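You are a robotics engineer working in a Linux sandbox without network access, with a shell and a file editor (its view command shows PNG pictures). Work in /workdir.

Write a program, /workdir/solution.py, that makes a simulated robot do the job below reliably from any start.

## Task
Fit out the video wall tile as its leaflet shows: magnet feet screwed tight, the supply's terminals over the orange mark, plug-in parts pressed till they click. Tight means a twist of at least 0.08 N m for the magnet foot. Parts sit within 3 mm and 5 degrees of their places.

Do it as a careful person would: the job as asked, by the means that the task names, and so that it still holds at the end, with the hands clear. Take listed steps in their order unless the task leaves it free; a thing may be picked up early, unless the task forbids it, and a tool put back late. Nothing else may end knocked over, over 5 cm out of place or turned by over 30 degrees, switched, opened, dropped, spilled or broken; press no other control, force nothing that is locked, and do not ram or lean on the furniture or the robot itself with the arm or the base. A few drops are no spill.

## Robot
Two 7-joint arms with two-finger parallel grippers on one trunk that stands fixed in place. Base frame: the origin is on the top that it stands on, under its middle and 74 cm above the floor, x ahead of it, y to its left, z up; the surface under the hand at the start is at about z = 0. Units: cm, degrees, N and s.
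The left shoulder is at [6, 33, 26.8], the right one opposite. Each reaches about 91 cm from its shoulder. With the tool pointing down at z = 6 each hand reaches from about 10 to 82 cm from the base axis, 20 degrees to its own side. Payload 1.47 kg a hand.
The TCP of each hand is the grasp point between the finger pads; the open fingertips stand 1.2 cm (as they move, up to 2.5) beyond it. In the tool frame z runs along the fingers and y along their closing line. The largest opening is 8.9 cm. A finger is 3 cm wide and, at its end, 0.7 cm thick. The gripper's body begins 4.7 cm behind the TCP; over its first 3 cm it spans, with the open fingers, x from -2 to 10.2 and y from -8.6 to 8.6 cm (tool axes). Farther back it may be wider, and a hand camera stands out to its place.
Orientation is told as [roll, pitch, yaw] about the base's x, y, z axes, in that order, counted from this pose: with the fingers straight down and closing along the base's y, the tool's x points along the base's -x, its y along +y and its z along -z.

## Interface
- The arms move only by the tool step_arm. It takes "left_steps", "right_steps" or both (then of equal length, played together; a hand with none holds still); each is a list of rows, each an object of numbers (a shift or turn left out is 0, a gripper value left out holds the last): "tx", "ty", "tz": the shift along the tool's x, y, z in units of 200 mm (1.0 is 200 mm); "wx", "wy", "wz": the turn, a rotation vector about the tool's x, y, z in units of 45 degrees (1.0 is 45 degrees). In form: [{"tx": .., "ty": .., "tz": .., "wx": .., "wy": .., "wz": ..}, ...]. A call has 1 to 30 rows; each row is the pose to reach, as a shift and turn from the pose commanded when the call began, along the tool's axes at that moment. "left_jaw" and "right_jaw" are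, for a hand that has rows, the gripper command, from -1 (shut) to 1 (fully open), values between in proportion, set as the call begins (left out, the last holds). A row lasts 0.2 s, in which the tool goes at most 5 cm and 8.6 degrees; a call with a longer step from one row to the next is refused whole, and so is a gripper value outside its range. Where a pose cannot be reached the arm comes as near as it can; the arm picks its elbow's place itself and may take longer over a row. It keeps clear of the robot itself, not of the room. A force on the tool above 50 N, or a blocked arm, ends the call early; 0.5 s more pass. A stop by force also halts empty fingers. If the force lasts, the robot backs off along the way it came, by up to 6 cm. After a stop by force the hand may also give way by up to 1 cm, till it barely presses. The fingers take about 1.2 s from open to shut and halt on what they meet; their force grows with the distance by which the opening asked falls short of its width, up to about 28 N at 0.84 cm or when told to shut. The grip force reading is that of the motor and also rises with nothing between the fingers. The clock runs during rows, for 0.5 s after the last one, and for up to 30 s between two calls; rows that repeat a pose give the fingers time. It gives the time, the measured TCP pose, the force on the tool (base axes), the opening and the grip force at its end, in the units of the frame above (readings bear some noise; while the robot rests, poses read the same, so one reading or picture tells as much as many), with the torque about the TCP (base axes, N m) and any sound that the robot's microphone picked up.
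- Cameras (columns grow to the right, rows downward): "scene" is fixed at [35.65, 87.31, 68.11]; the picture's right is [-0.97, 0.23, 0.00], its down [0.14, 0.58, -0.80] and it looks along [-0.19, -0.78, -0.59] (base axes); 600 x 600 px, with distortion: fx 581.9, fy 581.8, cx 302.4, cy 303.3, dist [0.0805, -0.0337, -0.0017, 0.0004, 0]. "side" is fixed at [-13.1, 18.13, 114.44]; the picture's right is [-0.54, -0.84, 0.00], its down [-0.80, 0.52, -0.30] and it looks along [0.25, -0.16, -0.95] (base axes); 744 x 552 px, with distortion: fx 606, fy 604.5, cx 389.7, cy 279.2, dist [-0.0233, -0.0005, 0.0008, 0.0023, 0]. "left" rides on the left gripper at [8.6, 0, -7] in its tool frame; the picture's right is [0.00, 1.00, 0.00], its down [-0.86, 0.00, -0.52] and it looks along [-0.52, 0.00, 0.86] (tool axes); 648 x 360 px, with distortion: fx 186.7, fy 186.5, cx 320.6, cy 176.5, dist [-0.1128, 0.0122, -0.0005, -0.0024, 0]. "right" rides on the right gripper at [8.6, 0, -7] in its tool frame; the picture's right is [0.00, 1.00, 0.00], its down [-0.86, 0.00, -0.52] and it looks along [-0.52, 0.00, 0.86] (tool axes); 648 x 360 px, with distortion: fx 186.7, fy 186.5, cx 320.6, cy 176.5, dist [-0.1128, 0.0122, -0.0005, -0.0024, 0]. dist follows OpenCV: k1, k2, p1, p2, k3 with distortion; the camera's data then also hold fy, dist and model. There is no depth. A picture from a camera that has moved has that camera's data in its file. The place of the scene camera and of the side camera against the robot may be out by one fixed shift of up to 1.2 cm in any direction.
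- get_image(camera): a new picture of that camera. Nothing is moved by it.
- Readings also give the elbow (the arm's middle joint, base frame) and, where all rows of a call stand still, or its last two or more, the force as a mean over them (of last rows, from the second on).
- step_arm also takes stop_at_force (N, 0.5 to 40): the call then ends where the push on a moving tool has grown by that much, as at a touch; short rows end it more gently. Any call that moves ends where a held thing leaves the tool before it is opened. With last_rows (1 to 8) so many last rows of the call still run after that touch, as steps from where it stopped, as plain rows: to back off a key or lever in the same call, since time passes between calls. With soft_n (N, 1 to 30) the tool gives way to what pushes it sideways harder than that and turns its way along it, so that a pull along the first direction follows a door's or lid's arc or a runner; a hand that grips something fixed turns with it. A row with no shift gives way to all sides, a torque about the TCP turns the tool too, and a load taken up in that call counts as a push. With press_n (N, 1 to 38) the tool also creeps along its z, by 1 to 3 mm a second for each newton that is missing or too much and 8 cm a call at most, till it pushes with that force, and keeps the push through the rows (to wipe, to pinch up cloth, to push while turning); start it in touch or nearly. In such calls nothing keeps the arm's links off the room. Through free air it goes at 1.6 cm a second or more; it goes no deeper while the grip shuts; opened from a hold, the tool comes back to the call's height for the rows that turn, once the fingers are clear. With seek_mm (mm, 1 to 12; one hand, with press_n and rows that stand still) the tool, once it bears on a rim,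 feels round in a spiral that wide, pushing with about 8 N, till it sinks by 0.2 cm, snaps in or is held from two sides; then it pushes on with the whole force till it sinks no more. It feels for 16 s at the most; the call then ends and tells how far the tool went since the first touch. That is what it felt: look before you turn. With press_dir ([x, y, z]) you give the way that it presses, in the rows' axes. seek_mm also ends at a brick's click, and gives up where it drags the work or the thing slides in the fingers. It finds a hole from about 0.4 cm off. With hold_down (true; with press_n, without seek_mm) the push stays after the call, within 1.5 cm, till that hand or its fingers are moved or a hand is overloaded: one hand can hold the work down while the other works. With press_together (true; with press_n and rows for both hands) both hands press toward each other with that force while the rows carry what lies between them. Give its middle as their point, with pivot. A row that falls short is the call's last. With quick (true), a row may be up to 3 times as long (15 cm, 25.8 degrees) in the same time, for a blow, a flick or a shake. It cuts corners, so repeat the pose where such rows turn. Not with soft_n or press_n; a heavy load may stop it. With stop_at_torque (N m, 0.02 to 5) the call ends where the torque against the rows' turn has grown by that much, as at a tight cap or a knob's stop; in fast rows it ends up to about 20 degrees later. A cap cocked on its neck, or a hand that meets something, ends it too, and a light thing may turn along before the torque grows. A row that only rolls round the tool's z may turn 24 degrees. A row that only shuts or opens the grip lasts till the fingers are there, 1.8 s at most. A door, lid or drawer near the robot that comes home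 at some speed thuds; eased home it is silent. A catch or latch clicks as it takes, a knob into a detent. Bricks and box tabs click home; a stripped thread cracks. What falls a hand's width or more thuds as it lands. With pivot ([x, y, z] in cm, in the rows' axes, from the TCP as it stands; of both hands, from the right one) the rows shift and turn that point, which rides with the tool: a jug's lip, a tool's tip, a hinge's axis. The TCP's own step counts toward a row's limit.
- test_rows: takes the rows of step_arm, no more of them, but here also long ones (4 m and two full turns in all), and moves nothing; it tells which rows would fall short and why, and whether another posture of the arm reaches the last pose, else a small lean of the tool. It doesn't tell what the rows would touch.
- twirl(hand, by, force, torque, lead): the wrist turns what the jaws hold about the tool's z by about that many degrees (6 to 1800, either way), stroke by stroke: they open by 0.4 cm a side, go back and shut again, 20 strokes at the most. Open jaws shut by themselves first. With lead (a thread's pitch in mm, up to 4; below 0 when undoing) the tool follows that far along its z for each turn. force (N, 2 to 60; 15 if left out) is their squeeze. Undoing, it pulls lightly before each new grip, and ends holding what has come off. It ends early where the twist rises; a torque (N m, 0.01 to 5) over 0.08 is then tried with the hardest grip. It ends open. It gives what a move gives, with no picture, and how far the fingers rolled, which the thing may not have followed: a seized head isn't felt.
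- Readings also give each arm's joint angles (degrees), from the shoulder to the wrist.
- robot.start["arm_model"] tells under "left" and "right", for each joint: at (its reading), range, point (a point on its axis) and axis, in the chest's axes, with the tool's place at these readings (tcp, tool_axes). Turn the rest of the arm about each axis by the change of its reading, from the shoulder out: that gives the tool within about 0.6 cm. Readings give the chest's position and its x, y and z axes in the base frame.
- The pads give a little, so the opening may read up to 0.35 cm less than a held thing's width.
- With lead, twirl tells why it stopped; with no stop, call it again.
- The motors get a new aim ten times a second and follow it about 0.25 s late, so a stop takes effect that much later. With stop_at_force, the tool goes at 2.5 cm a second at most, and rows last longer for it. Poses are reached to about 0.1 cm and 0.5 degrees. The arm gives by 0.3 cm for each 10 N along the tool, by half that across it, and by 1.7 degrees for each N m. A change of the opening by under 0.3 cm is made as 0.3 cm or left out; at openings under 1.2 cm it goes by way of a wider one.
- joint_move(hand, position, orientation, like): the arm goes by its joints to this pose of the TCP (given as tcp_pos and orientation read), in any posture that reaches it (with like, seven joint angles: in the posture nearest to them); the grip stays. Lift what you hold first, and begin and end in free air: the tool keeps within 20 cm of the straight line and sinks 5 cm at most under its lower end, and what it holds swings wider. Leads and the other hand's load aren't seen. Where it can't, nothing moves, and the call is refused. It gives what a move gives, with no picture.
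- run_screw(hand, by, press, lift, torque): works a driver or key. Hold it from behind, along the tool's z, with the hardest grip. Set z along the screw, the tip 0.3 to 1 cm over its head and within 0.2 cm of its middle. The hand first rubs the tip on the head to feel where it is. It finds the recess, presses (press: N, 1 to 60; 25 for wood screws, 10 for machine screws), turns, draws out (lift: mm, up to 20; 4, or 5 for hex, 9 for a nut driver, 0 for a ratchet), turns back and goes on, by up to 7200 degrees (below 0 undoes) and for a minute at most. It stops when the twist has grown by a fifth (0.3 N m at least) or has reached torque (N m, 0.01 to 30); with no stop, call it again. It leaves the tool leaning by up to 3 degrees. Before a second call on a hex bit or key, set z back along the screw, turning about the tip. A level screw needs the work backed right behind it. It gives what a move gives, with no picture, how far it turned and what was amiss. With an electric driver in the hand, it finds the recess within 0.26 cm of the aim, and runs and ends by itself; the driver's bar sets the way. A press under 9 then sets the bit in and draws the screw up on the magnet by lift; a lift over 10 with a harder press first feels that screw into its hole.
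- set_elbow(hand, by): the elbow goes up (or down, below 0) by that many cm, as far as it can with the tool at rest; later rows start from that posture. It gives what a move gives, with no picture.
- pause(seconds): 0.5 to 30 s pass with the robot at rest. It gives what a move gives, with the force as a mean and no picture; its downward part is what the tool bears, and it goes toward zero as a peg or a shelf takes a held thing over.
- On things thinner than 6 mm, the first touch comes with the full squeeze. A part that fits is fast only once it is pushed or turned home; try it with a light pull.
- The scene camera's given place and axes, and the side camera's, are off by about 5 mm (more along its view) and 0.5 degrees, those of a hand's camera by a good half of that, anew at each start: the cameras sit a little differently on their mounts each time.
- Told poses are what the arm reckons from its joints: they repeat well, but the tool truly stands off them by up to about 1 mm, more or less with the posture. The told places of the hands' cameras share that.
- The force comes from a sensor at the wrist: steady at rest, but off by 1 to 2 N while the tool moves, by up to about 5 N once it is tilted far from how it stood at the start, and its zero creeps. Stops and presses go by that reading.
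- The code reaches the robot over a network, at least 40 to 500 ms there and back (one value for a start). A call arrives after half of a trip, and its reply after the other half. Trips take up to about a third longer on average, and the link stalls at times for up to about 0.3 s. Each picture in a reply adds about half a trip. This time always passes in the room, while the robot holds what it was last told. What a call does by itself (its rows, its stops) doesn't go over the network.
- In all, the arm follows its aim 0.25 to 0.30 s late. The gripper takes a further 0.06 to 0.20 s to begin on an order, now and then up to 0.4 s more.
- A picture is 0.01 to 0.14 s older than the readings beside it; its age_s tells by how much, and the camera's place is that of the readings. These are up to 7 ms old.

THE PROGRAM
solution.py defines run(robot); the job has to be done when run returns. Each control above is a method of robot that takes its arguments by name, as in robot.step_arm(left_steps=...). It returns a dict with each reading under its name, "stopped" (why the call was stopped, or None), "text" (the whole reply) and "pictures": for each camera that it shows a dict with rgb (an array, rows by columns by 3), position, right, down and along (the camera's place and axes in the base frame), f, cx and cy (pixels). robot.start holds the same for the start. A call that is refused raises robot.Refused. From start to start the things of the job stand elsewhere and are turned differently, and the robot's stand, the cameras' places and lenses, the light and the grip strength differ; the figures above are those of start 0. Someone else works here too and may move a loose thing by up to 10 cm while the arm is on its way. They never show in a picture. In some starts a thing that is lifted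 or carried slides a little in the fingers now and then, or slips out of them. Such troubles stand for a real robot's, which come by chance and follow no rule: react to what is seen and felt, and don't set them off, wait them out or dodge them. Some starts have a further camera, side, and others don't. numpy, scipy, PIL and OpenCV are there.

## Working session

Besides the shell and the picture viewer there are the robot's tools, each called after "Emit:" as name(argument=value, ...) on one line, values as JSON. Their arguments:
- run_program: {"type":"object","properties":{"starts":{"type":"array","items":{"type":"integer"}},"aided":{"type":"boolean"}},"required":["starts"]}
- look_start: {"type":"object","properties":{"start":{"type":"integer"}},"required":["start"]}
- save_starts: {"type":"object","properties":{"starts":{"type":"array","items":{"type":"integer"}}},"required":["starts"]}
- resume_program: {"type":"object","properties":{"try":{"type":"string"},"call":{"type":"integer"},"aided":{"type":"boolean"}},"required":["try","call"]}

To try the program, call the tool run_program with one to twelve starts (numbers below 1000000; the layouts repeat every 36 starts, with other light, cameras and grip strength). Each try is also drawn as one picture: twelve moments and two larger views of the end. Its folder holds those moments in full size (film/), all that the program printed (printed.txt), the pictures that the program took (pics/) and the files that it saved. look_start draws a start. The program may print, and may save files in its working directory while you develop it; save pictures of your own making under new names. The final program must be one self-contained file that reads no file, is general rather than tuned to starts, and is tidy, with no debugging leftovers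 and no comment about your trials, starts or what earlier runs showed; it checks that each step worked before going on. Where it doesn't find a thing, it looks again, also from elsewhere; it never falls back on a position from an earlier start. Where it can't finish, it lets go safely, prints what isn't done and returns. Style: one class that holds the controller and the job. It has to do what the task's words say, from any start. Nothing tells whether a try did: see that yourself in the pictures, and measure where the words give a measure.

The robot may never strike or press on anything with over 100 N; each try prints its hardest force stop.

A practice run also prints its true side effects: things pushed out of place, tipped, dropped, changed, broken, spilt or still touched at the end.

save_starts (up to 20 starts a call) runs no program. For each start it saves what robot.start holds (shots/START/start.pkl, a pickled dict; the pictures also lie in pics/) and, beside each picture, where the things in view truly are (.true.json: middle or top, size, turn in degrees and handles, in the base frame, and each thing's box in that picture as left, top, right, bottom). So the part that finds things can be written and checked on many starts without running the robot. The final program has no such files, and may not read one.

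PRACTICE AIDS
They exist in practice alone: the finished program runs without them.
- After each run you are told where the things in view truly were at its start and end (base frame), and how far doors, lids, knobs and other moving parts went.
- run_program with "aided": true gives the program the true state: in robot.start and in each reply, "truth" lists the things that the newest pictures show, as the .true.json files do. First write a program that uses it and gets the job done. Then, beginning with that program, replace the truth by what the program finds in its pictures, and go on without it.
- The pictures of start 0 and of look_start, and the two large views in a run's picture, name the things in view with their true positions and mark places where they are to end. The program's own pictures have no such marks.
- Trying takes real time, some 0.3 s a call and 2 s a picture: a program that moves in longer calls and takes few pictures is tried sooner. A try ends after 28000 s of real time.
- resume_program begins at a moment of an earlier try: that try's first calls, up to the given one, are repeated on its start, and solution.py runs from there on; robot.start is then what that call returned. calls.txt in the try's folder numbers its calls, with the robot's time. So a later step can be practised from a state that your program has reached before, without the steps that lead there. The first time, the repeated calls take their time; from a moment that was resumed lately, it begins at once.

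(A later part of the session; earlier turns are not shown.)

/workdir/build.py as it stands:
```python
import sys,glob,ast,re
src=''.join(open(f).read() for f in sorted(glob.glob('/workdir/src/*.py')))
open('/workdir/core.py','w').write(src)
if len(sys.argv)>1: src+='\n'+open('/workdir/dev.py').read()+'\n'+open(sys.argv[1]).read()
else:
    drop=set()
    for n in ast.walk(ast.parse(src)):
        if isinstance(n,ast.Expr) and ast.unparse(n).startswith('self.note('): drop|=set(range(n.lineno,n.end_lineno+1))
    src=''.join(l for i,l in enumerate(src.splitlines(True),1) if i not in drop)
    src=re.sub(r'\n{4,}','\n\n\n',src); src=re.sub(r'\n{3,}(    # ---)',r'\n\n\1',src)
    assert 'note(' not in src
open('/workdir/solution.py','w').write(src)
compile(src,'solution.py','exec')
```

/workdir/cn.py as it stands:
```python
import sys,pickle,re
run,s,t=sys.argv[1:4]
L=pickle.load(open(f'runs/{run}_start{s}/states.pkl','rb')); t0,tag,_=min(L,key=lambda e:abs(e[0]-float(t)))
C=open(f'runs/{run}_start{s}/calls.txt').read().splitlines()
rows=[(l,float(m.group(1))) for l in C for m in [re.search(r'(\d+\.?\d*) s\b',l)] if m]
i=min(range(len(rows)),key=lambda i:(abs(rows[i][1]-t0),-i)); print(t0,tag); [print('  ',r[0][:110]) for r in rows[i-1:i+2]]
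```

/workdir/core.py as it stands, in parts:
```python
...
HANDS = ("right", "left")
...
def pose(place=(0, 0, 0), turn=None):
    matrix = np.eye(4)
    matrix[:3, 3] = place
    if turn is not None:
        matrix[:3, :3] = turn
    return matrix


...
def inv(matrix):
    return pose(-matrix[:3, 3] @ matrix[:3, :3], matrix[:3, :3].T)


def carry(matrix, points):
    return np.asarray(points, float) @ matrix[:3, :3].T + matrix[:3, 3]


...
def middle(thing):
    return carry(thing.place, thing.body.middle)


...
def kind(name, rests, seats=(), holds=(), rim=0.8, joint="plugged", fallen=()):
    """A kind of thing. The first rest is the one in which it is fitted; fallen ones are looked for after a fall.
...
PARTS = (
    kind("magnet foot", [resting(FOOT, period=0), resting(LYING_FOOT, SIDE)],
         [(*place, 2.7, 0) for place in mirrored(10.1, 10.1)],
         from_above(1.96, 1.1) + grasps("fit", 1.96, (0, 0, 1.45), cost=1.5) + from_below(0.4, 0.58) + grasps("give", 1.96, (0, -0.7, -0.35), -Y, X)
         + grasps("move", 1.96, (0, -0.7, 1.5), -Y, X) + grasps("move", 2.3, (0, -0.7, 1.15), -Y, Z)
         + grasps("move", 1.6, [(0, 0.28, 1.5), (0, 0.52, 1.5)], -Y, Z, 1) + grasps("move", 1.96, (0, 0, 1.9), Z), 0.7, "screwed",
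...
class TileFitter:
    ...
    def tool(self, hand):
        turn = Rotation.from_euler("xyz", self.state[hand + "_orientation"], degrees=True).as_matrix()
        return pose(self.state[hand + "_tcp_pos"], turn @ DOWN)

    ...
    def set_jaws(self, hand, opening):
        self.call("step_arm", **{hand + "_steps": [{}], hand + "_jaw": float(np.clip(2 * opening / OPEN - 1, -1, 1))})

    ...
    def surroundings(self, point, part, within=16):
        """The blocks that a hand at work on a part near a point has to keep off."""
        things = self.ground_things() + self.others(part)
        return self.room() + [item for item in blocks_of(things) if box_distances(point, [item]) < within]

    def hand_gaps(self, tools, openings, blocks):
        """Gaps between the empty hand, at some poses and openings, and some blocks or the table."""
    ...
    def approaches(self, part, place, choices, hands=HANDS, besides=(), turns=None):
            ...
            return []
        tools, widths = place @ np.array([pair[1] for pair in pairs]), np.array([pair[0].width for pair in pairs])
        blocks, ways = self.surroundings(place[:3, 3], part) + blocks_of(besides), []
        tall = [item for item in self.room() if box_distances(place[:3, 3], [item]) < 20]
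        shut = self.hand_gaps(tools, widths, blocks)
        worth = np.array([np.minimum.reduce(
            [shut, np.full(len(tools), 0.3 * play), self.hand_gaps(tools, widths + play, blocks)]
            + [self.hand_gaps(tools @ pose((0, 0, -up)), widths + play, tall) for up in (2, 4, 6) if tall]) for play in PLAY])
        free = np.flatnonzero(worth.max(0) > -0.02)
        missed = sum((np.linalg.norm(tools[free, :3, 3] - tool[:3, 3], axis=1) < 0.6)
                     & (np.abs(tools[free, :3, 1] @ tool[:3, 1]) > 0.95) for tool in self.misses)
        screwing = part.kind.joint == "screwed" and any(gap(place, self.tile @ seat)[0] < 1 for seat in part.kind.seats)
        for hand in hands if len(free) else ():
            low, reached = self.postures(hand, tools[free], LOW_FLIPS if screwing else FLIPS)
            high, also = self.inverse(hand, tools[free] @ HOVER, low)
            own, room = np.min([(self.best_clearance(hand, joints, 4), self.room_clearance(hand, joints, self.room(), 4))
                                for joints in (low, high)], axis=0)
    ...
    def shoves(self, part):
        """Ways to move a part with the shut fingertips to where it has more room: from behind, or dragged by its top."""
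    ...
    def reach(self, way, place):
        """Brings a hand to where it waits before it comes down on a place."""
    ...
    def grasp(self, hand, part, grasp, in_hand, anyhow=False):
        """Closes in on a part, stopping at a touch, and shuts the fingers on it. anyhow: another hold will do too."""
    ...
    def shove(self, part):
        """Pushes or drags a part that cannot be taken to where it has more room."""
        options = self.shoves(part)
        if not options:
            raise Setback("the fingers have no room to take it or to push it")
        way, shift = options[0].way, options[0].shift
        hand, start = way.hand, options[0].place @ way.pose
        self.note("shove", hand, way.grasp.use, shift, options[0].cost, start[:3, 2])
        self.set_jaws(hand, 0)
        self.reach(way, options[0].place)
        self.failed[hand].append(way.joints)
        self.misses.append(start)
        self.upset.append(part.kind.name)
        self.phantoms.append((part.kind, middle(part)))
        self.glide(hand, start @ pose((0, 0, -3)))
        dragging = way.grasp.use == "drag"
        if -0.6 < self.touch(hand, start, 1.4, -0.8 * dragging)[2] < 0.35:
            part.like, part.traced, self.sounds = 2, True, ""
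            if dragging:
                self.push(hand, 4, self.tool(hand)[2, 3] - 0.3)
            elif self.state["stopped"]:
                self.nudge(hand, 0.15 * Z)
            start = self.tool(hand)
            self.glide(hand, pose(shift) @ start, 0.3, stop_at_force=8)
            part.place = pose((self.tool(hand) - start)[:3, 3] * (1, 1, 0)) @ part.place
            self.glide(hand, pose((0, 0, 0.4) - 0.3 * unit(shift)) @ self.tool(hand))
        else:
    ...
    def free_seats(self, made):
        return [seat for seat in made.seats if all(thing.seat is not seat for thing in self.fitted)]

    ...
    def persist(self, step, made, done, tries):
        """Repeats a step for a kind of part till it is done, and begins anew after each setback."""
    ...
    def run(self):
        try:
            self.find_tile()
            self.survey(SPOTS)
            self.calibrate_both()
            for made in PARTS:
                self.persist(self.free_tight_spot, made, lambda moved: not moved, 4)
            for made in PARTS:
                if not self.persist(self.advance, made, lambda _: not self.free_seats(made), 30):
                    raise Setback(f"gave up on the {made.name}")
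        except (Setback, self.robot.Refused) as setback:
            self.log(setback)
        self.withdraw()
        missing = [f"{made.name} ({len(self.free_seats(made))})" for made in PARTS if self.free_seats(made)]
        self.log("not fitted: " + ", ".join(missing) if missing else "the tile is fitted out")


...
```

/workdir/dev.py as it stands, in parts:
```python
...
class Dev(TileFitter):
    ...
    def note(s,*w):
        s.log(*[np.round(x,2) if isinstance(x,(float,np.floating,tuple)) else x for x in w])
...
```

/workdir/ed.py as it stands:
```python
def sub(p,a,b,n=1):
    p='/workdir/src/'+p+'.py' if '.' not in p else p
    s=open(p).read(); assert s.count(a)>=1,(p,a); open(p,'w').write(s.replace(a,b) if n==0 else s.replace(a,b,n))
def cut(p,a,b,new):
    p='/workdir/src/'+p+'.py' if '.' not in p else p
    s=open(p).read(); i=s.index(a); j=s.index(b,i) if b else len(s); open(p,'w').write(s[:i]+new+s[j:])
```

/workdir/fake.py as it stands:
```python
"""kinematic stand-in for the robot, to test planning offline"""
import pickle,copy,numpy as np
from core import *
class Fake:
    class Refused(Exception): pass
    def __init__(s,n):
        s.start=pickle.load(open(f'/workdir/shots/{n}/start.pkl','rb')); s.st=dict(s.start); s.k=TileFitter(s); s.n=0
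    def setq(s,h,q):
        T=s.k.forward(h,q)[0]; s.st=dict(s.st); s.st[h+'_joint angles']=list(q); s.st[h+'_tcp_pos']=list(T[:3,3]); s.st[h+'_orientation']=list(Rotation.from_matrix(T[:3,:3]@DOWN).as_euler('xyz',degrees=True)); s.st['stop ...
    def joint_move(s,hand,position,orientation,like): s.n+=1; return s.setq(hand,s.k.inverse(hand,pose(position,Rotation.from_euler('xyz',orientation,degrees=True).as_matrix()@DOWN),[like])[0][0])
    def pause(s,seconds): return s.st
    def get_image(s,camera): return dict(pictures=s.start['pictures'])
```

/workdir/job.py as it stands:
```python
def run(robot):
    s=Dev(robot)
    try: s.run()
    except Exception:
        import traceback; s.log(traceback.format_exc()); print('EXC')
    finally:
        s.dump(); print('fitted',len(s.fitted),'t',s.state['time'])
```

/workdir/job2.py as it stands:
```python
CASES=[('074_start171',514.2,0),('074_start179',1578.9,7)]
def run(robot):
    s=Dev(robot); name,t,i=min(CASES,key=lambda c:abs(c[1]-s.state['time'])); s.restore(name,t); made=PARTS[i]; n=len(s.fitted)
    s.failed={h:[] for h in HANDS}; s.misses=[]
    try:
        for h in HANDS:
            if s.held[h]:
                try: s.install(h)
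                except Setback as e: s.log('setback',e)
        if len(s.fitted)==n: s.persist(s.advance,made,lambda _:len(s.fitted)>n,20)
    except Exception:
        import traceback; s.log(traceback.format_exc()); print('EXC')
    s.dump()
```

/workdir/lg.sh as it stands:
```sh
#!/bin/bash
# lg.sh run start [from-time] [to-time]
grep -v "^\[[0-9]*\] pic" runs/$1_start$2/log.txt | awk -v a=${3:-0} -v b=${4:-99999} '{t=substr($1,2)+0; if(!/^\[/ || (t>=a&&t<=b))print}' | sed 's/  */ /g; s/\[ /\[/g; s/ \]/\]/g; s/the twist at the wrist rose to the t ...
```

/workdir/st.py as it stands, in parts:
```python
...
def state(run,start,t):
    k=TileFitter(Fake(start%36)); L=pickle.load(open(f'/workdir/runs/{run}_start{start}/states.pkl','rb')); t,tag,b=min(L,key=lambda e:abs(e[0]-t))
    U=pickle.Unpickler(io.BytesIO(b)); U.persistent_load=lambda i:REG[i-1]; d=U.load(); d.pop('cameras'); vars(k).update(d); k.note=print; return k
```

```bash
cd /workdir; ./lg.sh 079 186 | grep -v "TRUE\|road" | tail -150 | cut -c1-150
```

```text
[138] at [0. 0. 0.49]
[150] top left 0.57
[314] turned 2099.0 tight 
[314] at [0.09 0.06 0.36]
[317] foot fitted
[317] -- foot
[327] measured 0 [41.15 14.66 1.15] [1.7 1.7 1.25] 0.0
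[348] take right fit 1.96 3.46 [0.06 0.] 0.8 0.75 0.0
[359] tipped 60.17 None
[377] in hand [-0.01 -0.01] 1.67 0.67 0.67
[383] rim 0.04
[388] probe [0. 0.] [-0.04 -0.01] 0.28 0.28
[538] turned 2133.0 tight 
[538] at [-0.08 0.05 -0.12]
[541] foot fitted
[541] -- foot
[565] measured 0 [6.99 -12.33 1.16] [1.74 1.74 1.15] 0.0
[576] take left move 1.96 3.46 [0.05 0.] 0.72 0.71 1.31
[586] tipped 60.08 None
[606] in hand [-0.06 -0.01] 0.24 0.7 0.7
[612] rim 0.01
[616] probe [0. 0.] [-0.1 0.05] 0.26 0.26
[616] at [0. 0. 0.44]
[644] top right 0.53
[677] twirl 330.0 [45. -5. -59. 150. 173. -32. -24.] 56.18 [-0.16 0.05 -0.07]
[679] elbow [83. -54. -77. 159. 116. -61. 44.] 44.92 [-0.19 0.04 -0.07] None [0.5 -0.5 0.4]
[700] twirl 330.0 [46. -5. -59. 150. 172. -32. 129.] 56.21 [-0.17 0.12 -0.04]
[702] > set_elbow r by=-11.020000000000003 tcp [26.32 -39.03 6.8] F [0.1 -0.5 0.3] mean None M [0.08 0.02 0.] w 2.97 | {'right hand out of reach, appr
[702] elbow [77. -31. -76. 155. 134. -44. 175.] 52.51 [-0.18 0.1 -0.03] None [0.1 -0.5 0.3]
[730] twirl 330.0 [62. -9. -73. 151. 165. -33. 108.] 56.0 [-0.18 0.08 -0.2]
[732] elbow [83. -54. -77. 159. 116. -60. 165.] 45.09 [-0.21 0.1 -0.2] None [0.2 -0.4 0.2]
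[760] twirl 330.0 [70. -16. -77. 152. 154. -35. 92.] 55.3 [-0.15 0.1 -0.23]
[762] elbow [82. -52. -77. 159. 118. -59. 133.] 45.7 [-0.13 0.1 -0.24] None [0.3 -0.5 0.4]
[791] twirl 330.0 [74. -25. -77. 154. 142. -39. 76.] 53.9 [-0.19 0.06 -0.33]
[793] elbow [82. -52. -77. 159. 118. -58. 104.] 45.69 [-0.17 0.07 -0.33] None [0.2 -0.4 0.3]
[822] twirl 330.0 [77. -34. -76. 156. 131. -45. 59.] 51.7 [-0.19 0.03 -0.3]
[824] elbow [82. -52. -77. 159. 118. -58. 74.] 45.9 [-0.19 0.04 -0.3] None [0.3 -0.3 0.2]
[849] twirl 152.0 tight [80. -42. -77. 157. 124. -51. 62.] 49.19 [-0.15 0.02 -0.44]
[849] turned 2132.0 tight 
[849] at [-0.08 0.04 0.05]
[852] foot fitted
[852] sidestep right 3.6 3.66
[854] -- foot
[867] measured 0 [18.96 -1.12 1.15] [1.7 1.7 1.26] 0.0
[875] take right fit 1.96 3.46 [0.01 0.] 0.81 0.76 0.34
[884] tipped 40.19 None
[906] in hand [-0.01 -0.] 1.52 0.82 0.83
[912] rim 0.06
[916] probe [0. 0.] [-0.01 0.01] 0.28 0.28
[938] turned 250.0 the grip shut on nothing 
[938] at [-0.02 0.13 0.48]
[951] top right -0.35
[953] foot: it is not in its seat
[953] -- foot
[965] measured 1 [47.12 -38.92 6.4] [0.5 0.48 0.48] 90.0
[965] foot: it is not where it was thought to be
[965] -- foot
[983] measured 1 [55.08 -10.49 0.98] [0.57 0.5 0.47] 90.0
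[983] foot: it is not where it was thought to be
[983] -- foot
[999] measured 0 [4.87 0.97 1.15] [0.6 0.45 0.44] 0.0
[999] foot: it is not where it was thought to be
[999] -- foot
[1012] measured 1 [62.02 -10.04 1.52] [0.63 0.62 0.62] TILTED 80.06
[1012] foot: it is not where it was thought to be
[1012] -- foot
[1027] traced [51.7 -36.8 1. 1.46] [29.1 -36.5 3.5 0.41]
[1027] foot: it had to be searched for
[1027] -- foot
[1037] measured 3 [51.91 -37.67 0.96] [1.11 1.1 1.1] 42.0
[1044] measured 3 [51.88 -37.7 0.99] [1.25 1.25 1.24] 42.0
[1044] shove right drag [-0. -20. 0.] -4.16 [0.71 -0. -0.71]
[1078] shoved [-0.03 -19.63 0.24]
[1079] foot: the fingers had no room to take it
[1079] -- foot
[1090] measured 2 [51.81 -57.55 1.15] [0.03 0.03 0.03] 180.0
[1090] foot: it is not where it was thought to be
[1090] -- foot
[1106] measured 0 [53.19 -33.98 1.15] [-0.15 -0.2 -0.21] 0.0
[1106] foot: it is not where it was thought to be
[1106] -- foot
[1120] measured 3 [52.08 -12.06 0.99] [-0.13 -0.13 -0.15] 42.0
[1120] foot: it is not where it was thought to be
[1120] -- foot
[1131] measured 2 [52.92 -17.97 0.78] [0.2 0.17 0.01] 180.0
[1131] foot: it is not where it was thought to be
[1131] -- foot
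[1169] foot: it had to be searched for
[1169] -- foot
[1209] measured 1 [10.81 -57.59 0.98] [0.89 0.88 0.87] 90.0
[1218] measured 1 [10.63 -58.07 3.03] [0.69 0.67 0.66] TILTED 115.19
[1218] foot: it is not where it was thought to be
[1218] -- foot
[1237] measured 3 [50.33 -6.5 1.3] [0.43 0.42 0.41] TILTED 81.02
[1237] foot: it is not where it was thought to be
[1237] -- foot
[1249] measured 1 [31.35 -41.63 1.92] [0.34 0.34 0.34] TILTED 81.98
[1249] foot: it is not where it was thought to be
[1249] -- foot
[1262] measured 1 [30.99 -47.95 1.35] [0.83 0.83 0.8] 90.0
[1268] measured 1 [30.98 -47.95 1.31] [0.88 0.87 0.86] 90.0
[1268] foot: it is not where it was thought to be
[1268] -- foot
[1282] measured 3 [29.4 -48.56 0.92] [0.64 0.61 0.6] TILTED 72.76
[1282] foot: it is not where it was thought to be
[1282] -- foot
[1346] traced [51.8 -38.3 1. 1.18] [29.2 -37.3 3.6 0.42]
[1346] foot: it had to be searched for
[1346] -- foot
[1357] measured 3 [51.86 -38.21 0.98] [1.15 1.15 1.04] 42.0
[1366] measured 3 [51.86 -38.22 0.99] [1.22 0.98 0.91] 42.0
[1366] shove right drag [-0. -20. 0.] -3.4 [0.37 -0. -0.93]
[1396] shoved [-0.18 -19.71 0.38]
[1398] foot: the fingers had no room to take it
[1398] -- foot
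[1409] measured 0 [51.48 -58.8 1.15] [0.05 0.03 0.03] 0.0
[1409] foot: it is not where it was thought to be
[1409] -- foot
[1421] measured 0 [53.12 -30.64 1.15] [-0.14 -0.15 -0.15] 0.0
[1421] foot: it is not where it was thought to be
[1421] -- foot
[1433] measured 1 [45.86 -60.09 0.84] [0.67 0.66 0.66] TILTED 83.06
[1433] foot: it is not where it was thought to be
[1433] -- foot
[1445] measured 3 [47.14 -54.35 0.81] [0.62 0.61 0.6] TILTED 87.77
[1445] foot: it is not where it was thought to be
[1445] -- foot
[1485] foot: it had to be searched for
[1485] -- foot
[1528] measured 0 [26.37 -38.94 5.62] [0.69 0.65 0.65] 0.0
[1528] foot: it is not where it was thought to be
[1528] -- foot
[1544] measured 1 [52.73 -11.43 0.44] [0.88 0.76 0.74] 90.0
[1552] measured 1 [52.9 -11.27 -0.05] [0.34 0.26 0.25] 90.0
[1552] foot: it is not where it was thought to be
[1552] -- foot
[1568] measured 1 [10.49 -57.43 3.94] [0.83 0.83 0.82] TILTED 98.71
[1575] measured 1 [11.12 -57.75 3.22] [0.73 0.72 0.71] TILTED 82.57
[1575] foot: it is not where it was thought to be
[1575] -- foot
[1594] measured 3 [50.36 -1.53 1.27] [0.48 0.47 0.45] TILTED 79.66
[1594] foot: it is not where it was thought to be
[1594] -- foot
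[1609] measured 3 [51.4 -20.29 0.92] [0.45 0.44 0.38] TILTED 63.71
[1609] foot: it is not where it was thought to be
[1609] -- foot
[1674] traced [51.8 -38.2 1. 0.86] [28.8 -36.2 3.5 0.42]
[1674] foot: it had to be searched for
[1674] gave up on the foot
[1678] not fitted: foot (1), hub board (1), receiving card (1), hub cover (1), power supply (1), power inlet (1), power outlet (1), side lock (2), loc
```

```bash
cd /workdir && cat st.py t77.py; python3 t77.py 079 186 "(51.9,-37.7,1)" 1037 1044 1357 1366
```

```text
from vt import *
from fake import Fake
import io
REG=[o for k,n in zip(PARTS+HOLDERS,[128, 160, 94, 104, 168, 66, 66, 128, 94, 190, 0, 0]) for o in [k,k.body,*k.rests,*k.fallen,*[r.body for r in k.rests+k.fallen],*k.seats,*[None]*n]]
def state(run,start,t):
    k=TileFitter(Fake(start%36)); L=pickle.load(open(f'/workdir/runs/{run}_start{start}/states.pkl','rb')); t,tag,b=min(L,key=lambda e:abs(e[0]-t))
    U=pickle.Unpickler(io.BytesIO(b)); U.persistent_load=lambda i:REG[i-1]; d=U.load(); d.pop('cameras'); vars(k).update(d); k.note=print; return k
import pickle,sys,numpy as np,cv2
from core import *
run,s=sys.argv[1:3]; pt=np.array(eval(sys.argv[3]),float); ts=[float(x) for x in sys.argv[4:]]
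f=open(f'runs/{run}_start{s}/pics.pkl','rb'); P=[]
while f.peek(1): P.append(pickle.load(f))
out=[]
for t in ts:
    p=min(P,key=lambda p:abs(p['rd']['time']-t)); im=cv2.imdecode(p['rgb'],1)[...,::-1]
    d=pt-p['position']; c=np.array([d@p['right'],d@p['down'],d@p['along']])
    u=cv2.projectPoints(c[None],np.zeros(3),np.zeros(3),np.array([[p['f'],0,p['cx']],[0,p['fy'],p['cy']],[0,0,1]]),np.array(p['dist']))[0][0,0]
    x,y=int(np.clip(u[0]-50,0,548)),int(np.clip(u[1]-50,0,260)); out.append(cv2.resize(im[y:y+100,x:x+100],None,fx=4,fy=4,interpolation=cv2.INTER_CUBIC)); print(p['rd']['time'],p['tag'],np.round(d,0))
cv2.imwrite('v/a.png',np.hstack(out))
1036.7 examine [ -3.   7. -15.]
1044.4 examine [  6. -10. -13.]
1357.2 examine [ -3.   8. -15.]
1365.5 examine [  9.   6. -13.]
```

View /workdir/v/a.png

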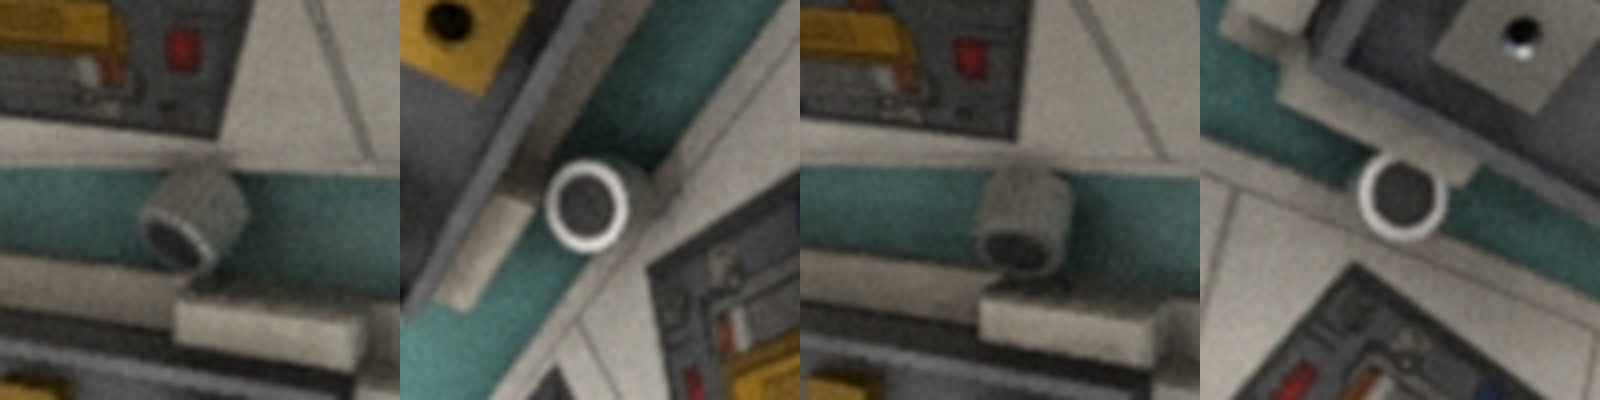

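```bash
cd /workdir && python3 build.py job.py >/dev/null; cat vt.py | head -20; cat > t89.py <<'EOF'
from st import *
import sys,time
k=state('079',186,1398)
print([(t.kind.name,middle(t).round(1),round(t.like,2)) for t in k.loose if t.kind is PARTS[0]])
part=max([t for t in k.loose if t.kind is PARTS[0]],key=lambda t:t.like)
part.place=pose((0.18,19.71,0))@part.place
print(middle(part),carry(inv(k.tile),middle(part)),part.place[:3,2], carry(inv(k.leaflet),middle(part)), (inv(k.tile)@k.leaflet)[:3,3])
k.failed={h:[] for h in HANDS}; k.misses=[]
t=time.time(); O=k.shoves(part); print(time.time()-t,len(O))
for o in O[:40]: print(o.way.hand,o.way.grasp.use,round(o.cost,1),round(o.way.cost,1),o.shift.round(1),(o.place@o.way.pose)[:3,2].round(2),(o.place@o.way.pose)[:3,1].round(2))
# best gaps of grasps
pairs=[(g,turn@g.pose) for g in part.kind.grasps for turn in part.kind.turns]
pairs=[p for p in pairs if (part.place@p[1])[2,2]<-0.65]
tools=part.place@np.array([p[1] for p in pairs]); w=np.array([p[0].width for p in pairs])
g=k.hand_gaps(tools,w+0.36,k.surroundings(middle(part),part))
for i in np.argsort(-g)[:8]: print(round(g[i],2),pairs[i][0].use,w[i],tools[i,:3,2].round(2),tools[i,:3,1].round(2))
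EOF
export OMP_NUM_THREADS=1 OPENBLAS_NUM_THREADS=1; python3 t89.py
```

```text
"""dev helpers for vision tests"""
import pickle,sys,glob,time,os
os.system('cd /workdir && python3 -c "import glob;open(\'core.py\',\'w\').write(\'\'.join(open(f).read() for f in sorted(glob.glob(\'src/*.py\'))))"')
from core import *
import core
from mont import mont
np.set_printoptions(precision=2,suppress=True,linewidth=170)
NOM=pose((8.65,0,-7.1),axes((0,1,0),(-.5175,0,.8557)))
def toolof(rd,h): return pose(rd[h+'_tcp_pos'],Rotation.from_euler('xyz',rd[h+'_orientation'],degrees=True).as_matrix()@DOWN)
def mkview(p,mount=NOM,gain=1.,rd=None,h=None):
    rd=rd or p['rd']; h=h or p['cam']; T=toolof(rd,h)
    rgb=cv2.GaussianBlur(np.float32(p['rgb']),(0,0),.5)*np.float32(gain)
    return Record(rgb=p['rgb'],tones=tone(rgb),camera=T@mount,tool=T,hand=h,width=rd[h+'_width'],focal=np.array([p['f'],p['fy']]),centre=np.array([p['cx'],p['cy']]),lens=p['dist'],size=np.array([648,360]),screens=[(gripper_shape(rd[h+'_width']),T)],balls=np.zeros((0,4)))
def overlay(view,body,place,n=400,reach=2,half=None,edges=True,at=None):
    uv=project(view,carry(place,body.corners)); c=(uv.min(0)+uv.max(0))/2 if at is None else np.array(at); half=half or (uv.max(0)-uv.min(0)).max()/2+6
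    k=n/(2*half); M=np.array([[-k,0,n/2+k*c[0]],[0,-k,n/2+k*c[1]]])
    im=cv2.warpAffine(view.rgb[:,:,::-1],M,(n,n),flags=cv2.INTER_CUBIC); im=((im/255)**.75*290).clip(0,255).astype(np.uint8)
    e=find_edges(view,body,place,reach) if edges else None
    if e:
        px=project(view,carry(place,e.points)); q=px+e.across*e.offset[:,None]
[('magnet foot', array([ 51.7, -58.2,   1. ]), 2), ('magnet foot', array([ 52.8, -30.8,   1.2]), 0.62), ('magnet foot', array([ 48. , -42.1,   3.2]), 0.46), ('magnet foot', array([ 40.9, -34.1,   4. ]), 0.4), ('magnet foot', array([ 40. , -42.1,   2. ]), 0.37), ('magnet foot', array([ 42.7, -42.4,   2. ]), 0.37), ('magnet foot', array([ 29.2, -37.3,   3.6]), np.float64(0.42)), ('magnet foot', array([ 12.4, -59.4,   3.9]), 0.49), ('magnet foot', array([ 11.1, -57.7,   3.9]), 0.39), ('magnet foot', array([ 27.1, -43.5,   1. ]), 0.34), ('magnet foot', array([ 28.7, -42.2,   2.2]), 0.43), ('magnet foot', array([ 27.7, -40.4,   5.5]), 0.38), ('magnet foot', array([ 35.4, -38.4,   4.5]), 0.41), ('magnet foot', array([ 37.9, -33.6,   4. ]), 0.4), ('magnet foot', array([ 47. , -14.3,   1.7]), 0.45), ('magnet foot', array([ 47.4, -16.2,   5.7]), 0.41), ('magnet foot', array([50.3, -4.4,  1. ]), 0.36), ('magnet foot', array([50.1,  0.6,  1. ]), 0.33), ('magnet foot', array([50.3, -2.3,  1. ]), 0.33), ('magnet foot', array([54.2, -9.5,  1. ]), 0.29), ('magnet foot', array([ 14.2, -58.2,   3.6]), 0.35), ('magnet foot', array([4.3, 2.8, 1.2]), 0.51), ('magnet foot', array([37.3, 11.3,  1. ]), 0.51), ('magnet foot', array([ 52.4, -27.9,   1.2]), 0.49), ('magnet foot', array([ 52.3, -21.6,   1.2]), 0.49), ('magnet foot', array([50.8,  4. ,  1.6]), 0.49), ('magnet foot', array([ 33.8, -48.3,   2.7]), 0.48), ('magnet foot', array([ 49.4, -14.3,   1.6]),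 0.48), ('magnet foot', array([36.7, -7.5,  1.3]), 0.48), ('magnet foot', array([ 43.2, -33. ,   4.6]), 0.48), ('magnet foot', array([ 25.7, -40.4,   3.6]), 0.48), ('magnet foot', array([ 51.7, -67.6,   1.7]), 0.47), ('magnet foot', array([ 50.6, -20.9,   1. ]), 0.46), ('magnet foot', array([38.6, -9.7,  2.3]), 0.45), ('magnet foot', array([ 45.6, -20.5,   4.5]), 0.45), ('magnet foot', array([ 23.7, -52.9,   1. ]), 0.45), ('magnet foot', array([ 51.7, -64.8,   2.5]), 0.43), ('magnet foot', array([ 51.7, -13.7,   1.2]), 0.43), ('magnet foot', array([ 51.3, -15.9,   1.2]), 0.43), ('magnet foot', array([ 25.1, -23.1,   4.6]), 0.43), ('magnet foot', array([ 47.7, -19.8,   3.6]), 0.43), ('magnet foot', array([ 33.2, -42.5,   2. ]), 0.43), ('magnet foot', array([ 27.5, -25.2,   4.5]), 0.42), ('magnet foot', array([ 25.5, -10.5,   2.3]), 0.42), ('magnet foot', array([36.4, -2.4,  1.3]), 0.42), ('magnet foot', array([ 52.6, -34.9,   1.2]), 0.42), ('magnet foot', array([ 43.1, -24.9,   4.6]), 0.42), ('magnet foot', array([35.4, 16.2,  1. ]), 0.41), ('magnet foot', array([ 36.9, -20.3,   4.5]), 0.41), ('magnet foot', array([ 46.6, -35.7,   3.4]), 0.4), ('magnet foot', array([  6.4, -26.4,   1. ]), 0.4), ('magnet foot', array([ 40.7, -14.5,   1. ]), 0.39), ('magnet foot', array([29.3, 16.7,  1.2]), 0.39), ('magnet foot', array([36.2, -5.7,  1.3]), 0.39), ('magnet foot', array([ 24.7, -38.9,   4.1]), 0.39), ('magnet foot', array([36.2,  2.9,  1.7]), 0.38), ('magnet foot', array([ 31. , -10.9,   2.3]), 0.38), ('magnet foot', array([ 47.7, -10. ,   1.7]), 0.38), ('magnet foot', array([ 24.6, -18.2,   4.6]), 0.37), ('magnet foot', array([ 32.2, -56.9,   2.9]), 0.37), ('magnet foot', array([36.3,  0.7,  2.3]), 0.37), ('magnet foot', array([ 23.2, -36.9,   2.2]), 0.37), ('magnet foot', array([22.7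,  2.3,  1. ]), 0.37), ('magnet foot', array([ 47. , -51.8,   1. ]), 0.36), ('magnet foot', array([ 46. , -10.3,   1.2]), 0.36), ('magnet foot', array([ 50.7, -25.3,   1. ]), 0.36), ('magnet foot', array([ 27.5, -11.3,   1.2]), 0.36), ('magnet foot', array([37.9,  9.1,  1. ]), 0.36), ('magnet foot', array([ 31.6, -33.4,   3.4]), 0.36), ('magnet foot', array([ 27.6, -20.6,   4.8]), 0.36), ('magnet foot', array([34.3, -8.7,  1.9]), 0.36), ('magnet foot', array([ 46.9, -50. ,   1.2]), 0.35), ('magnet foot', array([2.5, 4.9, 1. ]), 0.35), ('magnet foot', array([34.4, -7.3,  1. ]), 0.35), ('magnet foot', array([ 25.7, -13.9,   1.9]), 0.35), ('magnet foot', array([ -1.1, -31.5,   1.2]), 0.34), ('magnet foot', array([ 16.6, -56.3,   3.6]), 0.34), ('magnet foot', array([ 47.6, -56.3,   1. ]), 0.34), ('magnet foot', array([ 43.8, -10.7,   1.7]), 0.34), ('magnet foot', array([ 25.7, -42.5,   3.2]), 0.34), ('magnet foot', array([ 55.3, -51.9,   1.4]), 0.33), ('magnet foot', array([ 6.2, -0.2,  1. ]), 0.32)]
[ 51.86 -38.5    0.99] [15.33 -9.53  0.99] [-0.66 -0.13  0.74] [-0.8  -7.07  0.99] [15.97 -2.44  0.  ]
1.547975778579712 24
right drag -3.8 12.4 [ -0. -18.   0.] [ 0.71 -0.   -0.71] [-0. -1. -0.]
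right drag -3.7 12.6 [ -0. -18.   0.] [ 0.71 -0.   -0.71] [-0. -1. -0.]
right drag -3.5 12.7 [ -0. -18.   0.] [ 0.37 -0.   -0.93] [-0. -1. -0.]
right drag -3.1 13.1 [ -0. -18.   0.] [ 0.71 -0.   -0.71] [-0. -1. -0.]
right drag -2.9 13.4 [ -0. -18.   0.] [ 0.37 -0.   -0.93] [0. 1. 0.]
right drag -2.8 13.4 [ -0. -18.   0.] [ 0.    0.37 -0.93] [0.   0.93 0.37]
right drag -2.1 14.2 [ -0. -18.   0.] [ 0.71 -0.   -0.71] [-0.71  0.   -0.71]
right drag -2.1 14.2 [ -0. -18.   0.] [ 0.71 -0.   -0.71] [ 0.71 -0.    0.71]
right drag -1.9 14.3 [ -0. -18.   0.] [ 0.71 -0.   -0.71] [-0.71  0.   -0.71]
right drag -1.9 14.3 [ -0. -18.   0.] [ 0.71 -0.   -0.71] [ 0.71 -0.    0.71]
right drag -1.6 14.7 [ -0. -18.   0.] [ 0.71 -0.   -0.71] [-0.71  0.   -0.71]
right drag 1.7 13.8 [-0. -8.  0.] [-0.   -0.37 -0.93] [ 0.    0.93 -0.37]
right drag 9.8 12.4 [0. 3. 0.] [ 0.71 -0.   -0.71] [-0. -1. -0.]
right drag 9.9 12.6 [0. 3. 0.] [ 0.71 -0.   -0.71] [-0. -1. -0.]
right drag 10.1 12.7 [0. 3. 0.] [ 0.37 -0.   -0.93] [-0. -1. -0.]
right drag 10.4 13.1 [0. 3. 0.] [ 0.71 -0.   -0.71] [-0. -1. -0.]
right drag 10.7 13.4 [0. 3. 0.] [ 0.37 -0.   -0.93] [0. 1. 0.]
right drag 10.7 13.4 [0. 3. 0.] [ 0.    0.37 -0.93] [0.   0.93 0.37]
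right drag 11.1 13.8 [0. 3. 0.] [-0.   -0.37 -0.93] [ 0.    0.93 -0.37]
right drag 11.5 14.2 [0. 3. 0.] [ 0.71 -0.   -0.71] [-0.71  0.   -0.71]
right drag 11.5 14.2 [0. 3. 0.] [ 0.71 -0.   -0.71] [ 0.71 -0.    0.71]
right drag 11.7 14.3 [0. 3. 0.] [ 0.71 -0.   -0.71] [-0.71  0.   -0.71]
right drag 11.7 14.3 [0. 3. 0.] [ 0.71 -0.   -0.71] [ 0.71 -0.    0.71]
right push 11.8 14.5 [0. 3. 0.] [ 0.71 -0.   -0.71] [-0. -1. -0.]
-0.07 move 1.96 [ 0.66  0.13 -0.74] [ 0.19 -0.98 -0.  ]
-0.07 move 1.96 [ 0.66  0.13 -0.74] [ 0.19 -0.98 -0.  ]
-0.14 move 1.96 [ 0.66  0.13 -0.74] [ 0.19 -0.98 -0.  ]
-0.14 move 1.96 [ 0.66  0.13 -0.74] [ 0.19 -0.98 -0.  ]
-0.16 move 1.96 [ 0.66  0.13 -0.74] [-0.   -0.98 -0.17]
-0.16 move 1.96 [ 0.66  0.13 -0.74] [-0.   -0.98 -0.17]
-0.29 move 1.96 [ 0.66  0.13 -0.74] [ 0.38 -0.91  0.17]
-0.29 move 1.96 [ 0.66  0.13 -0.74] [ 0.38 -0.91  0.17]
```

```bash
cd /workdir && cat > e7.py <<'EOF'
from ed import *
sub('i_plan','free = np.flatnonzero(worth.max(0) > -0.02)','free = np.flatnonzero(worth.max(0) > -0.02 - 0.01 * np.clip(self.setbacks - 5, 0, 15))')
sub('j_hand','''        way, shift = options[0].way, options[0].shift
        hand, start = way.hand, options[0].place @ way.pose
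        self.note("shove", hand, way.grasp.use, shift, options[0].cost, start[:3, 2])
        self.set_jaws(hand, 0)
        self.reach(way, options[0].place)
''','''        # A round part may just roll under a drag, so every other try at one spot is a push if there is room for one.
        tries = sum(np.linalg.norm(tool[:3, 3] - middle(part)) < 5 for tool in self.misses)
        best = min(options, key=lambda option: option.cost + 20 * (tries % 2) * (option.way.grasp.use == "drag"))
        way, shift, hand, start = best.way, best.shift, best.way.hand, best.place @ best.way.pose
        self.note("shove", hand, way.grasp.use, shift, best.cost, start[:3, 2])
        self.set_jaws(hand, 0)
        self.reach(way, best.place)
''')
sub('j_hand','''            part.like, part.traced, self.sounds = 2, True, ""
''','''            left_behind = Record(**{**vars(part), "like": part.score - 0.03 * self.setbacks})
            part.like, part.traced, self.sounds, self.loose = 2, True, "", self.loose + [left_behind]
''')
sub('l_job','''                if not self.persist(self.advance, made, lambda _: not self.free_seats(made), 30):
''','''                if not any(self.persist(self.advance, made, lambda _: not self.free_seats(made), 30) for _ in range(2)):
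''')
EOF
python3 e7.py; python3 cn.py 079 186 1027; sed -i "1s/.*/CASES=[('079_start186',1027,0)]/" job2.py; python3 build.py job2.py; for s in 180 181 182 183 184 185 187 188 189 190 191; do echo "== $s"; grep -E "^\[[0-9]+\] [a-z ]+: |no travel|thud|shove |50 N" runs/079_start$s/log.txt | cut -c1-130; done
```

```text
1026.8 advance
   322 1025.7 s step_arm
   323 1026.8 s pause
   324 1027.0 s get_image
== 180
[1276] receiving card: it does not go into its socket
== 181
[1067] hub board: it slipped out of the fingers
[1117] hub board: it had to be searched for
[1798] locating pin: it slipped out of the fingers
[1808] locating pin: it had to be searched for
== 182
[799] magnet foot: the fingers did not get hold of it
[1531] power outlet: it slipped out of the fingers
[1538] power outlet: it had to be searched for
[1734] no travel right True [-60.7 -25.4   0.6 115.    0.1  90.4  -0.4]
[1794] side lock: it had to be searched for
[1803] side lock: it is not where it was thought to be
[1814] side lock: it is not where it was thought to be
[1870] side lock: it had to be searched for
== 183
== 184
[1058] hub board: it does not meet its socket
[1699] side lock: the fingers did not get hold of it
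[1936] side lock: it does not go into its socket
== 185
[1099] hub board: it slipped out of the fingers
[1203] hub board: it had to be searched for
[1219] hub board: it is not where it was thought to be
[1236] hub board: it is not where it was thought to be
[1528]   > step_arm l tcp [ 37.87 -18.5    6.53] F [1.1 2.4 6.6] mean None M [ 0.06 -0.07 -0.05] w 0.0 | stopped in row 1 (left ha
[1561] hub board: the fingers did not get hold of it
[1613] hub board: it had to be searched for
== 187
[1171]   > step_arm l tcp [37.86 -9.08  7.12] F [ 0.3 -0.9  0.7] mean None M [-0.03  0.08  0.08] w 3.0 | stopped in row 1 (left ha
[1475] power inlet: the fingers did not get hold of it
[2162]   > step_arm r tcp [47.08 -3.72  7.96] F [-0.6  0.2  0.8] mean None M [-0.11 -0.07 -0.01] w 0.0 | stopped in row 1 (right h
== 188
[135] magnet foot: the fingers did not get hold of it
== 189
[623] magnet foot: it slipped out of the fingers
[638] magnet foot: it had to be searched for
[1338] hub board: it slipped out of the fingers
[1372] hub board: it had to be searched for
[1692] power supply: it slipped out of the fingers
[1700] power supply: it had to be searched for
[1744] power supply: it slipped out of the fingers
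[1760] power supply: it had to be searched for
[1956] power supply: the fingers did not get hold of it
[2006] power supply: it had to be searched for
== 190
[134] magnet foot: it has turned in the fingers
[828] magnet foot: the fingers did not get hold of it
== 191
```

Emit:
resume_program(try="079_start186", call=324, aided=true)

```text
start 186: the program ran to its end; ended at 1650 s after 291 calls; force stops 0; side effects: none; picture: runs/080_start186/film.png
truly, at the start (base frame, cm): power supply middle [16.5, -56.8, 1.5], turned -159.0 degrees; hub cover middle [42.7, -53.1, 1.5], turned -84.0 degrees; magnet foot middle [7.0, -12.3, 1.2], turned -96.0 degrees; magnet foot middle [9.3, -21.5, 1.2], turned 51.0 degrees; magnet foot middle [19.0, -1.1, 1.2], turned -106.0 degrees; magnet foot middle [41.1, 14.7, 1.2], turned 147.0 degrees; locating pin middle [40.6, -11.7, 0.7], turned -45.0 degrees; locating pin middle [40.8, 8.2, 0.7], turned -69.0 degrees; side lock middle [40.9, 1.2, 1.6], turned -90.0 degrees; side lock middle [36.2, 10.9, 0.8], turned 13.0 degrees; power inlet middle [59.1, -59.5, 1.4], turned 111.0 degrees; power outlet middle [34.3, -61.4, 1.4], turned -119.0 degrees; carrying handle middle [58.1, 2.7, 0.7], turned -137.0 degrees; hub board middle [32.2, -52.2, 0.9], turned -85.0 degrees; receiving card middle [49.6, -65.6, 0.8], turned -127.0 degrees; lock holder middle [43.5, -2.0, 0.7], turned -90.0 degrees
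truly, at the end (base frame, cm): power supply middle [16.5, -56.8, 1.5], turned -159.0 degrees; hub cover middle [42.7, -53.1, 1.5], turned -84.0 degrees; magnet foot middle [26.3, -39.0, 3.9], turned 46.0 degrees; magnet foot middle [26.3, -18.8, 3.9], turned 18.0 degrees; magnet foot middle [51.9, -38.2, 0.9], turned -26.0 degrees; magnet foot middle [46.5, -18.9, 3.9], turned 112.0 degrees; locating pin middle [40.6, -11.7, 0.7], turned -45.0 degrees; locating pin middle [40.8, 8.2, 0.7], turned -69.0 degrees; side lock middle [40.9, 1.2, 1.6], turned -90.0 degrees; side lock middle [36.2, 10.9, 0.8], turned 13.0 degrees; power inlet middle [59.1, -59.5, 1.4], turned 111.0 degrees; power outlet middle [34.3, -61.4, 1.4], turned -119.0 degrees; carrying handle middle [58.1, 2.7, 0.7], turned -137.0 degrees; hub board middle [32.2, -52.2, 0.9], turned -85.0 degrees; receiving card middle [49.6, -65.6, 0.8], turned -127.0 degrees; lock holder middle [43.5, -2.1, 0.7], turned -90.0 degrees
```

```bash
cd /workdir && ./lg.sh 080 186 | grep -v "TRUE\|road"; for x in "182 770 830" "182 1690 1880" "184 1680 1700" "187 1450 1476" "188 100 136" "190 100 135" "190 800 830" "189 1930 1960"; do echo "== $x"; set -- $x; ./lg.sh 079 $1 $2 $3 | grep -v "TRUE\|road\|^\[[0-9]*\] --"; done
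```

```text
[1027] restored 1026.8 advance
[1027] -- foot
[1038] measured 3 [51.89 -37.67 0.99] [1.19 1.18 1.11] 42.0
[1046] measured 3 [51.89 -37.67 0.99] [1.18 1.18 0.98] 42.0
[1046] shove right drag [-0. -20. 0.] -4.15 [0.71 -0. -0.71]
[1077] shoved [0.05 -19.68 0.3]
[1079] foot: the fingers had no room to take it
[1079] -- foot
[1091] measured 1 [51.62 -57.53 0.98] [0.03 0.03 0.03] 90.0
[1091] foot: it is not where it was thought to be
[1091] -- foot
[1105] measured 3 [51.54 -37.84 0.99] [1.05 1. 1.] 42.0
[1115] measured 1 [51.93 -38.16 1.04] [1.12 0.91 0.9] TILTED 46.31
[1115] shove right drag [-0. -20. 0.] -3.68 [0.37 -0. -0.93]
[1147] shoved [-0.05 -19.67 0.18]
[1148] foot: the fingers had no room to take it
[1148] -- foot
[1159] measured 1 [51.94 -58.11 1.02] [0.04 0.03 0.03] 46.31
[1159] foot: it is not where it was thought to be
[1159] -- foot
[1176] measured 1 [51.98 -38.23 0.99] [1.27 1.25 1.1] 46.31
[1185] measured 1 [51.98 -38.22 0.98] [1.28 1.26 0.97] 46.31
[1185] shove right drag [-0. -20. 0.] -2.91 [0. 0.37 -0.93]
[1216] shoved [-0.07 -19.68 0.18]
[1218] foot: the fingers had no room to take it
[1218] -- foot
[1263] foot: it had to be searched for
[1263] -- foot
[1305] measured 0 [46.55 -18.87 3.89] [0.09 0.06 0.06] 0.0
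[1305] foot: it is not where it was thought to be
[1305] -- foot
[1323] measured 0 [26.46 -38.77 5.84] [0.71 0.64 0.62] 0.0
[1331] measured 0 [26.31 -39.05 3.87] [0.2 0.11 0.1] 0.0
[1331] foot: it is not where it was thought to be
[1331] -- foot
[1347] measured 1 [30.99 -47.97 1.26] [0.85 0.84 0.83] 90.0
[1354] measured 1 [30.97 -47.97 1.25] [0.9 0.86 0.85] 90.0
[1354] foot: it is not where it was thought to be
[1354] -- foot
[1369] measured 3 [52.04 -10.99 1.54] [0.3 0.12 0.02] TILTED 86.83
[1369] foot: it is not where it was thought to be
[1369] -- foot
[1384] measured 0 [24.16 -53.86 1.65] [0.45 0.44 0.42] TILTED 74.42
[1384] foot: it is not where it was thought to be
[1384] -- foot
[1468] traced [28.4 -37.1 5.5 0.44] [50.9 -40.6 3.2 0.38]
[1468] foot: it had to be searched for
[1468] -- foot
[1484] measured 3 [50.6 -2.6 1.44] [0.49 0.49 0.48] TILTED 62.5
[1484] foot: it is not where it was thought to be
[1484] -- foot
[1495] measured 1 [69.86 -9.89 1.02] [0.98 0.97 0.96] TILTED 80.23
[1500] measured 1 [70.42 -10.44 1.01] [0.96 0.94 0.94] TILTED 102.79
[1500] foot: the fingers have no room to take it or to push it
[1500] -- foot
[1511] measured 1 [70.47 -10.38 1.21] [1.04 1.04 1.02] 102.79
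[1511] measured 1 [70.47 -10.38 1.21] [1.04 1.04 1.02] 102.79
[1511] foot: the fingers have no room to take it or to push it
[1511] -- foot
[1529] measured 3 [44.88 -16.69 3.57] [0.5 0.5 0.49] 42.0
[1529] foot: it is not where it was thought to be
[1529] -- foot
[1540] measured 1 [69.96 -10.52 1.09] [1.03 1.03 1.02] 90.53
[1540] measured 1 [69.96 -10.52 1.09] [1.03 1.03 1.02] 90.53
[1540] foot: the fingers have no room to take it or to push it
[1540] -- foot
[1587] foot: it had to be searched for
[1587] -- foot
[1631] measured 3 [53.33 -9.83 0.99] [0.65 0.53 0.46] 42.0
[1631] foot: it is not where it was thought to be
[1631] -- foot
[1645] measured 1 [61.62 -10.96 0.85] [0.73 0.72 0.64] 90.0
[1650] measured 1 [61.98 -10.9 0.98] [0.62 0.56 0.55] 90.0
[1650] foot: it is not where it was thought to be
== 182 770 830
[772] measured 0 [7.96 21.66 1.16] [1.59 1.58 0.98] 0.0
[790] take right move 1.96 3.46 [0.05 0.] 0.71 0.76 3.2
[796] width 0.0
[798] stuck [-0.07 0.01 0.02] 0.25 [-0.6 0.6 -0.5] 3.49 None
[799] foot: the fingers did not get hold of it
[799] sidestep right 2.14 3.79
[818] measured 1 [4.19 17.36 0.98] [1.53 1.53 1.38] 90.0
[825] take right give 1.96 3.46 [0.1 0.89] 0.71 0.66 0.33
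== 182 1690 1880
[1690] push [-4.6 0.5 27.9] snap 0.16 [-0.05 0.02] 5
[1691] at [-0.06 0.02 0.01]
[1694] side lock fitted
[1727] refused right [22.96 -62.4 38.84] [-105.2 -17.7 -2.85 108.15 -0.5 89.65 0.25] 44.5
[1727] refused right [9.56 -68.75 39.04] [-105.2 -17.7 -2.85 108.15 -0.5 89.65 0.25] 22.25
[1727] refused right [1.86 -69.71 39.08] [-105.2 -17.7 -2.85 108.15 -0.5 89.65 0.25] 11.12
[1730] refused right [9.56 -68.75 39.04] [-94.07 -19.62 -1.99 109.86 -0.35 89.84 0.09] 11.12
[1732] refused right [22.96 -62.4 38.84] [-82.95 -21.55 -1.12 111.58 -0.2 90.03 -0.08] 22.25
[1732] refused right [16.7 -66.25 38.96] [-82.95 -21.55 -1.12 111.58 -0.2 90.03 -0.08] 11.12
[1734] refused right [22.96 -62.4 38.84] [-71.82 -23.47 -0.26 113.29 -0.05 90.21 -0.24] 11.12
[1734] no travel right True [-60.7 -25.4 0.6 115. 0.1 90.4 -0.4]
[1794] traced [28.7 -14.6 5. 0.74] [32.4 -14.6 5.6 0.58]
[1794] side lock: it had to be searched for
[1803] measured 0 [28.71 -14.23 2.43] [-0.15 -0.47 -0.48] TILTED 47.89
[1803] side lock: it is not where it was thought to be
[1814] measured 0 [31.38 -14.15 2.8] [-0.5 -0.51 -0.54] TILTED 42.36
[1814] side lock: it is not where it was thought to be
[1870] side lock: it had to be searched for
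== 184 1680 1700
[1693] take right give 5.3 5.66 [0.12 4.5] 0.83 0.47 3.09
[1698] stuck [0.01 -0.07 -0.72] 0.31 [0.3 -0.2 -0.7] 5.6 stopped in row 13 (right hand): the force on the tool changed by as much as was asked; the commanded pose now lie
[1699] side lock: the fingers did not get hold of it
== 187 1450 1476
[1458] measured 0 [38.26 -52.67 1.4] [1.78 1.78] 0.0
[1464] take right fit 2.6 4.1 [0. 0.] 0.78 0.99 0.22
[1472] width 0.0
[1474] stuck [0.03 -0.09 0.02] 0.42 [-0.6 0.2 0.1] 4.1 None
[1475] power inlet: the fingers did not get hold of it
== 188 100 136
[103] measured 0 [16.34 -12.08 1.15] [1.41 1.24 1.21] 0.0
[126] take left fit 1.96 3.46 [0.15 0.] 0.71 0.79 0.0
[132] width 0.0
[134] stuck [0.04 0.02 0.02] 0.22 [0.1 -0.1 0.3] 3.48 None
[135] foot: the fingers did not get hold of it
== 190 100 135
[103] take left fit 1.96 3.46 [0.01 0.] 0.86 0.78 0.0
[112] tipped 24.6 stopped in row 6 (left hand): the force on the tool changed by as much as was asked; the commanded pose now lies on the row's line, as far along as the 
[134] in hand [-0.01 -0.] 17.18 0.19 0.44
[134] foot: it has turned in the fingers
== 190 800 830
[801] foot fitted
[812] measured 0 [42.81 28.39 1.15] [1.65 1.65 1.26] 0.0
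[819] take left fit 1.96 3.46 [0.05 0.] 0.75 0.76 0.25
[825] width 0.0
[827] stuck [0.01 -0.01 -0.09] 0.1 [-0.1 -0.2 0.3] 3.48 None
[828] foot: the fingers did not get hold of it
== 189 1930 1960
[1931] top right 0.67
[1955] stuck [0.06 0. -0.51] 0.41 [0.5 0.5 -0.6] 4.77 stopped in row 14 (left hand): the force on the tool changed by as much as was asked; the commanded pose now lies on
[1956] power supply: the fingers did not get hold of it
```

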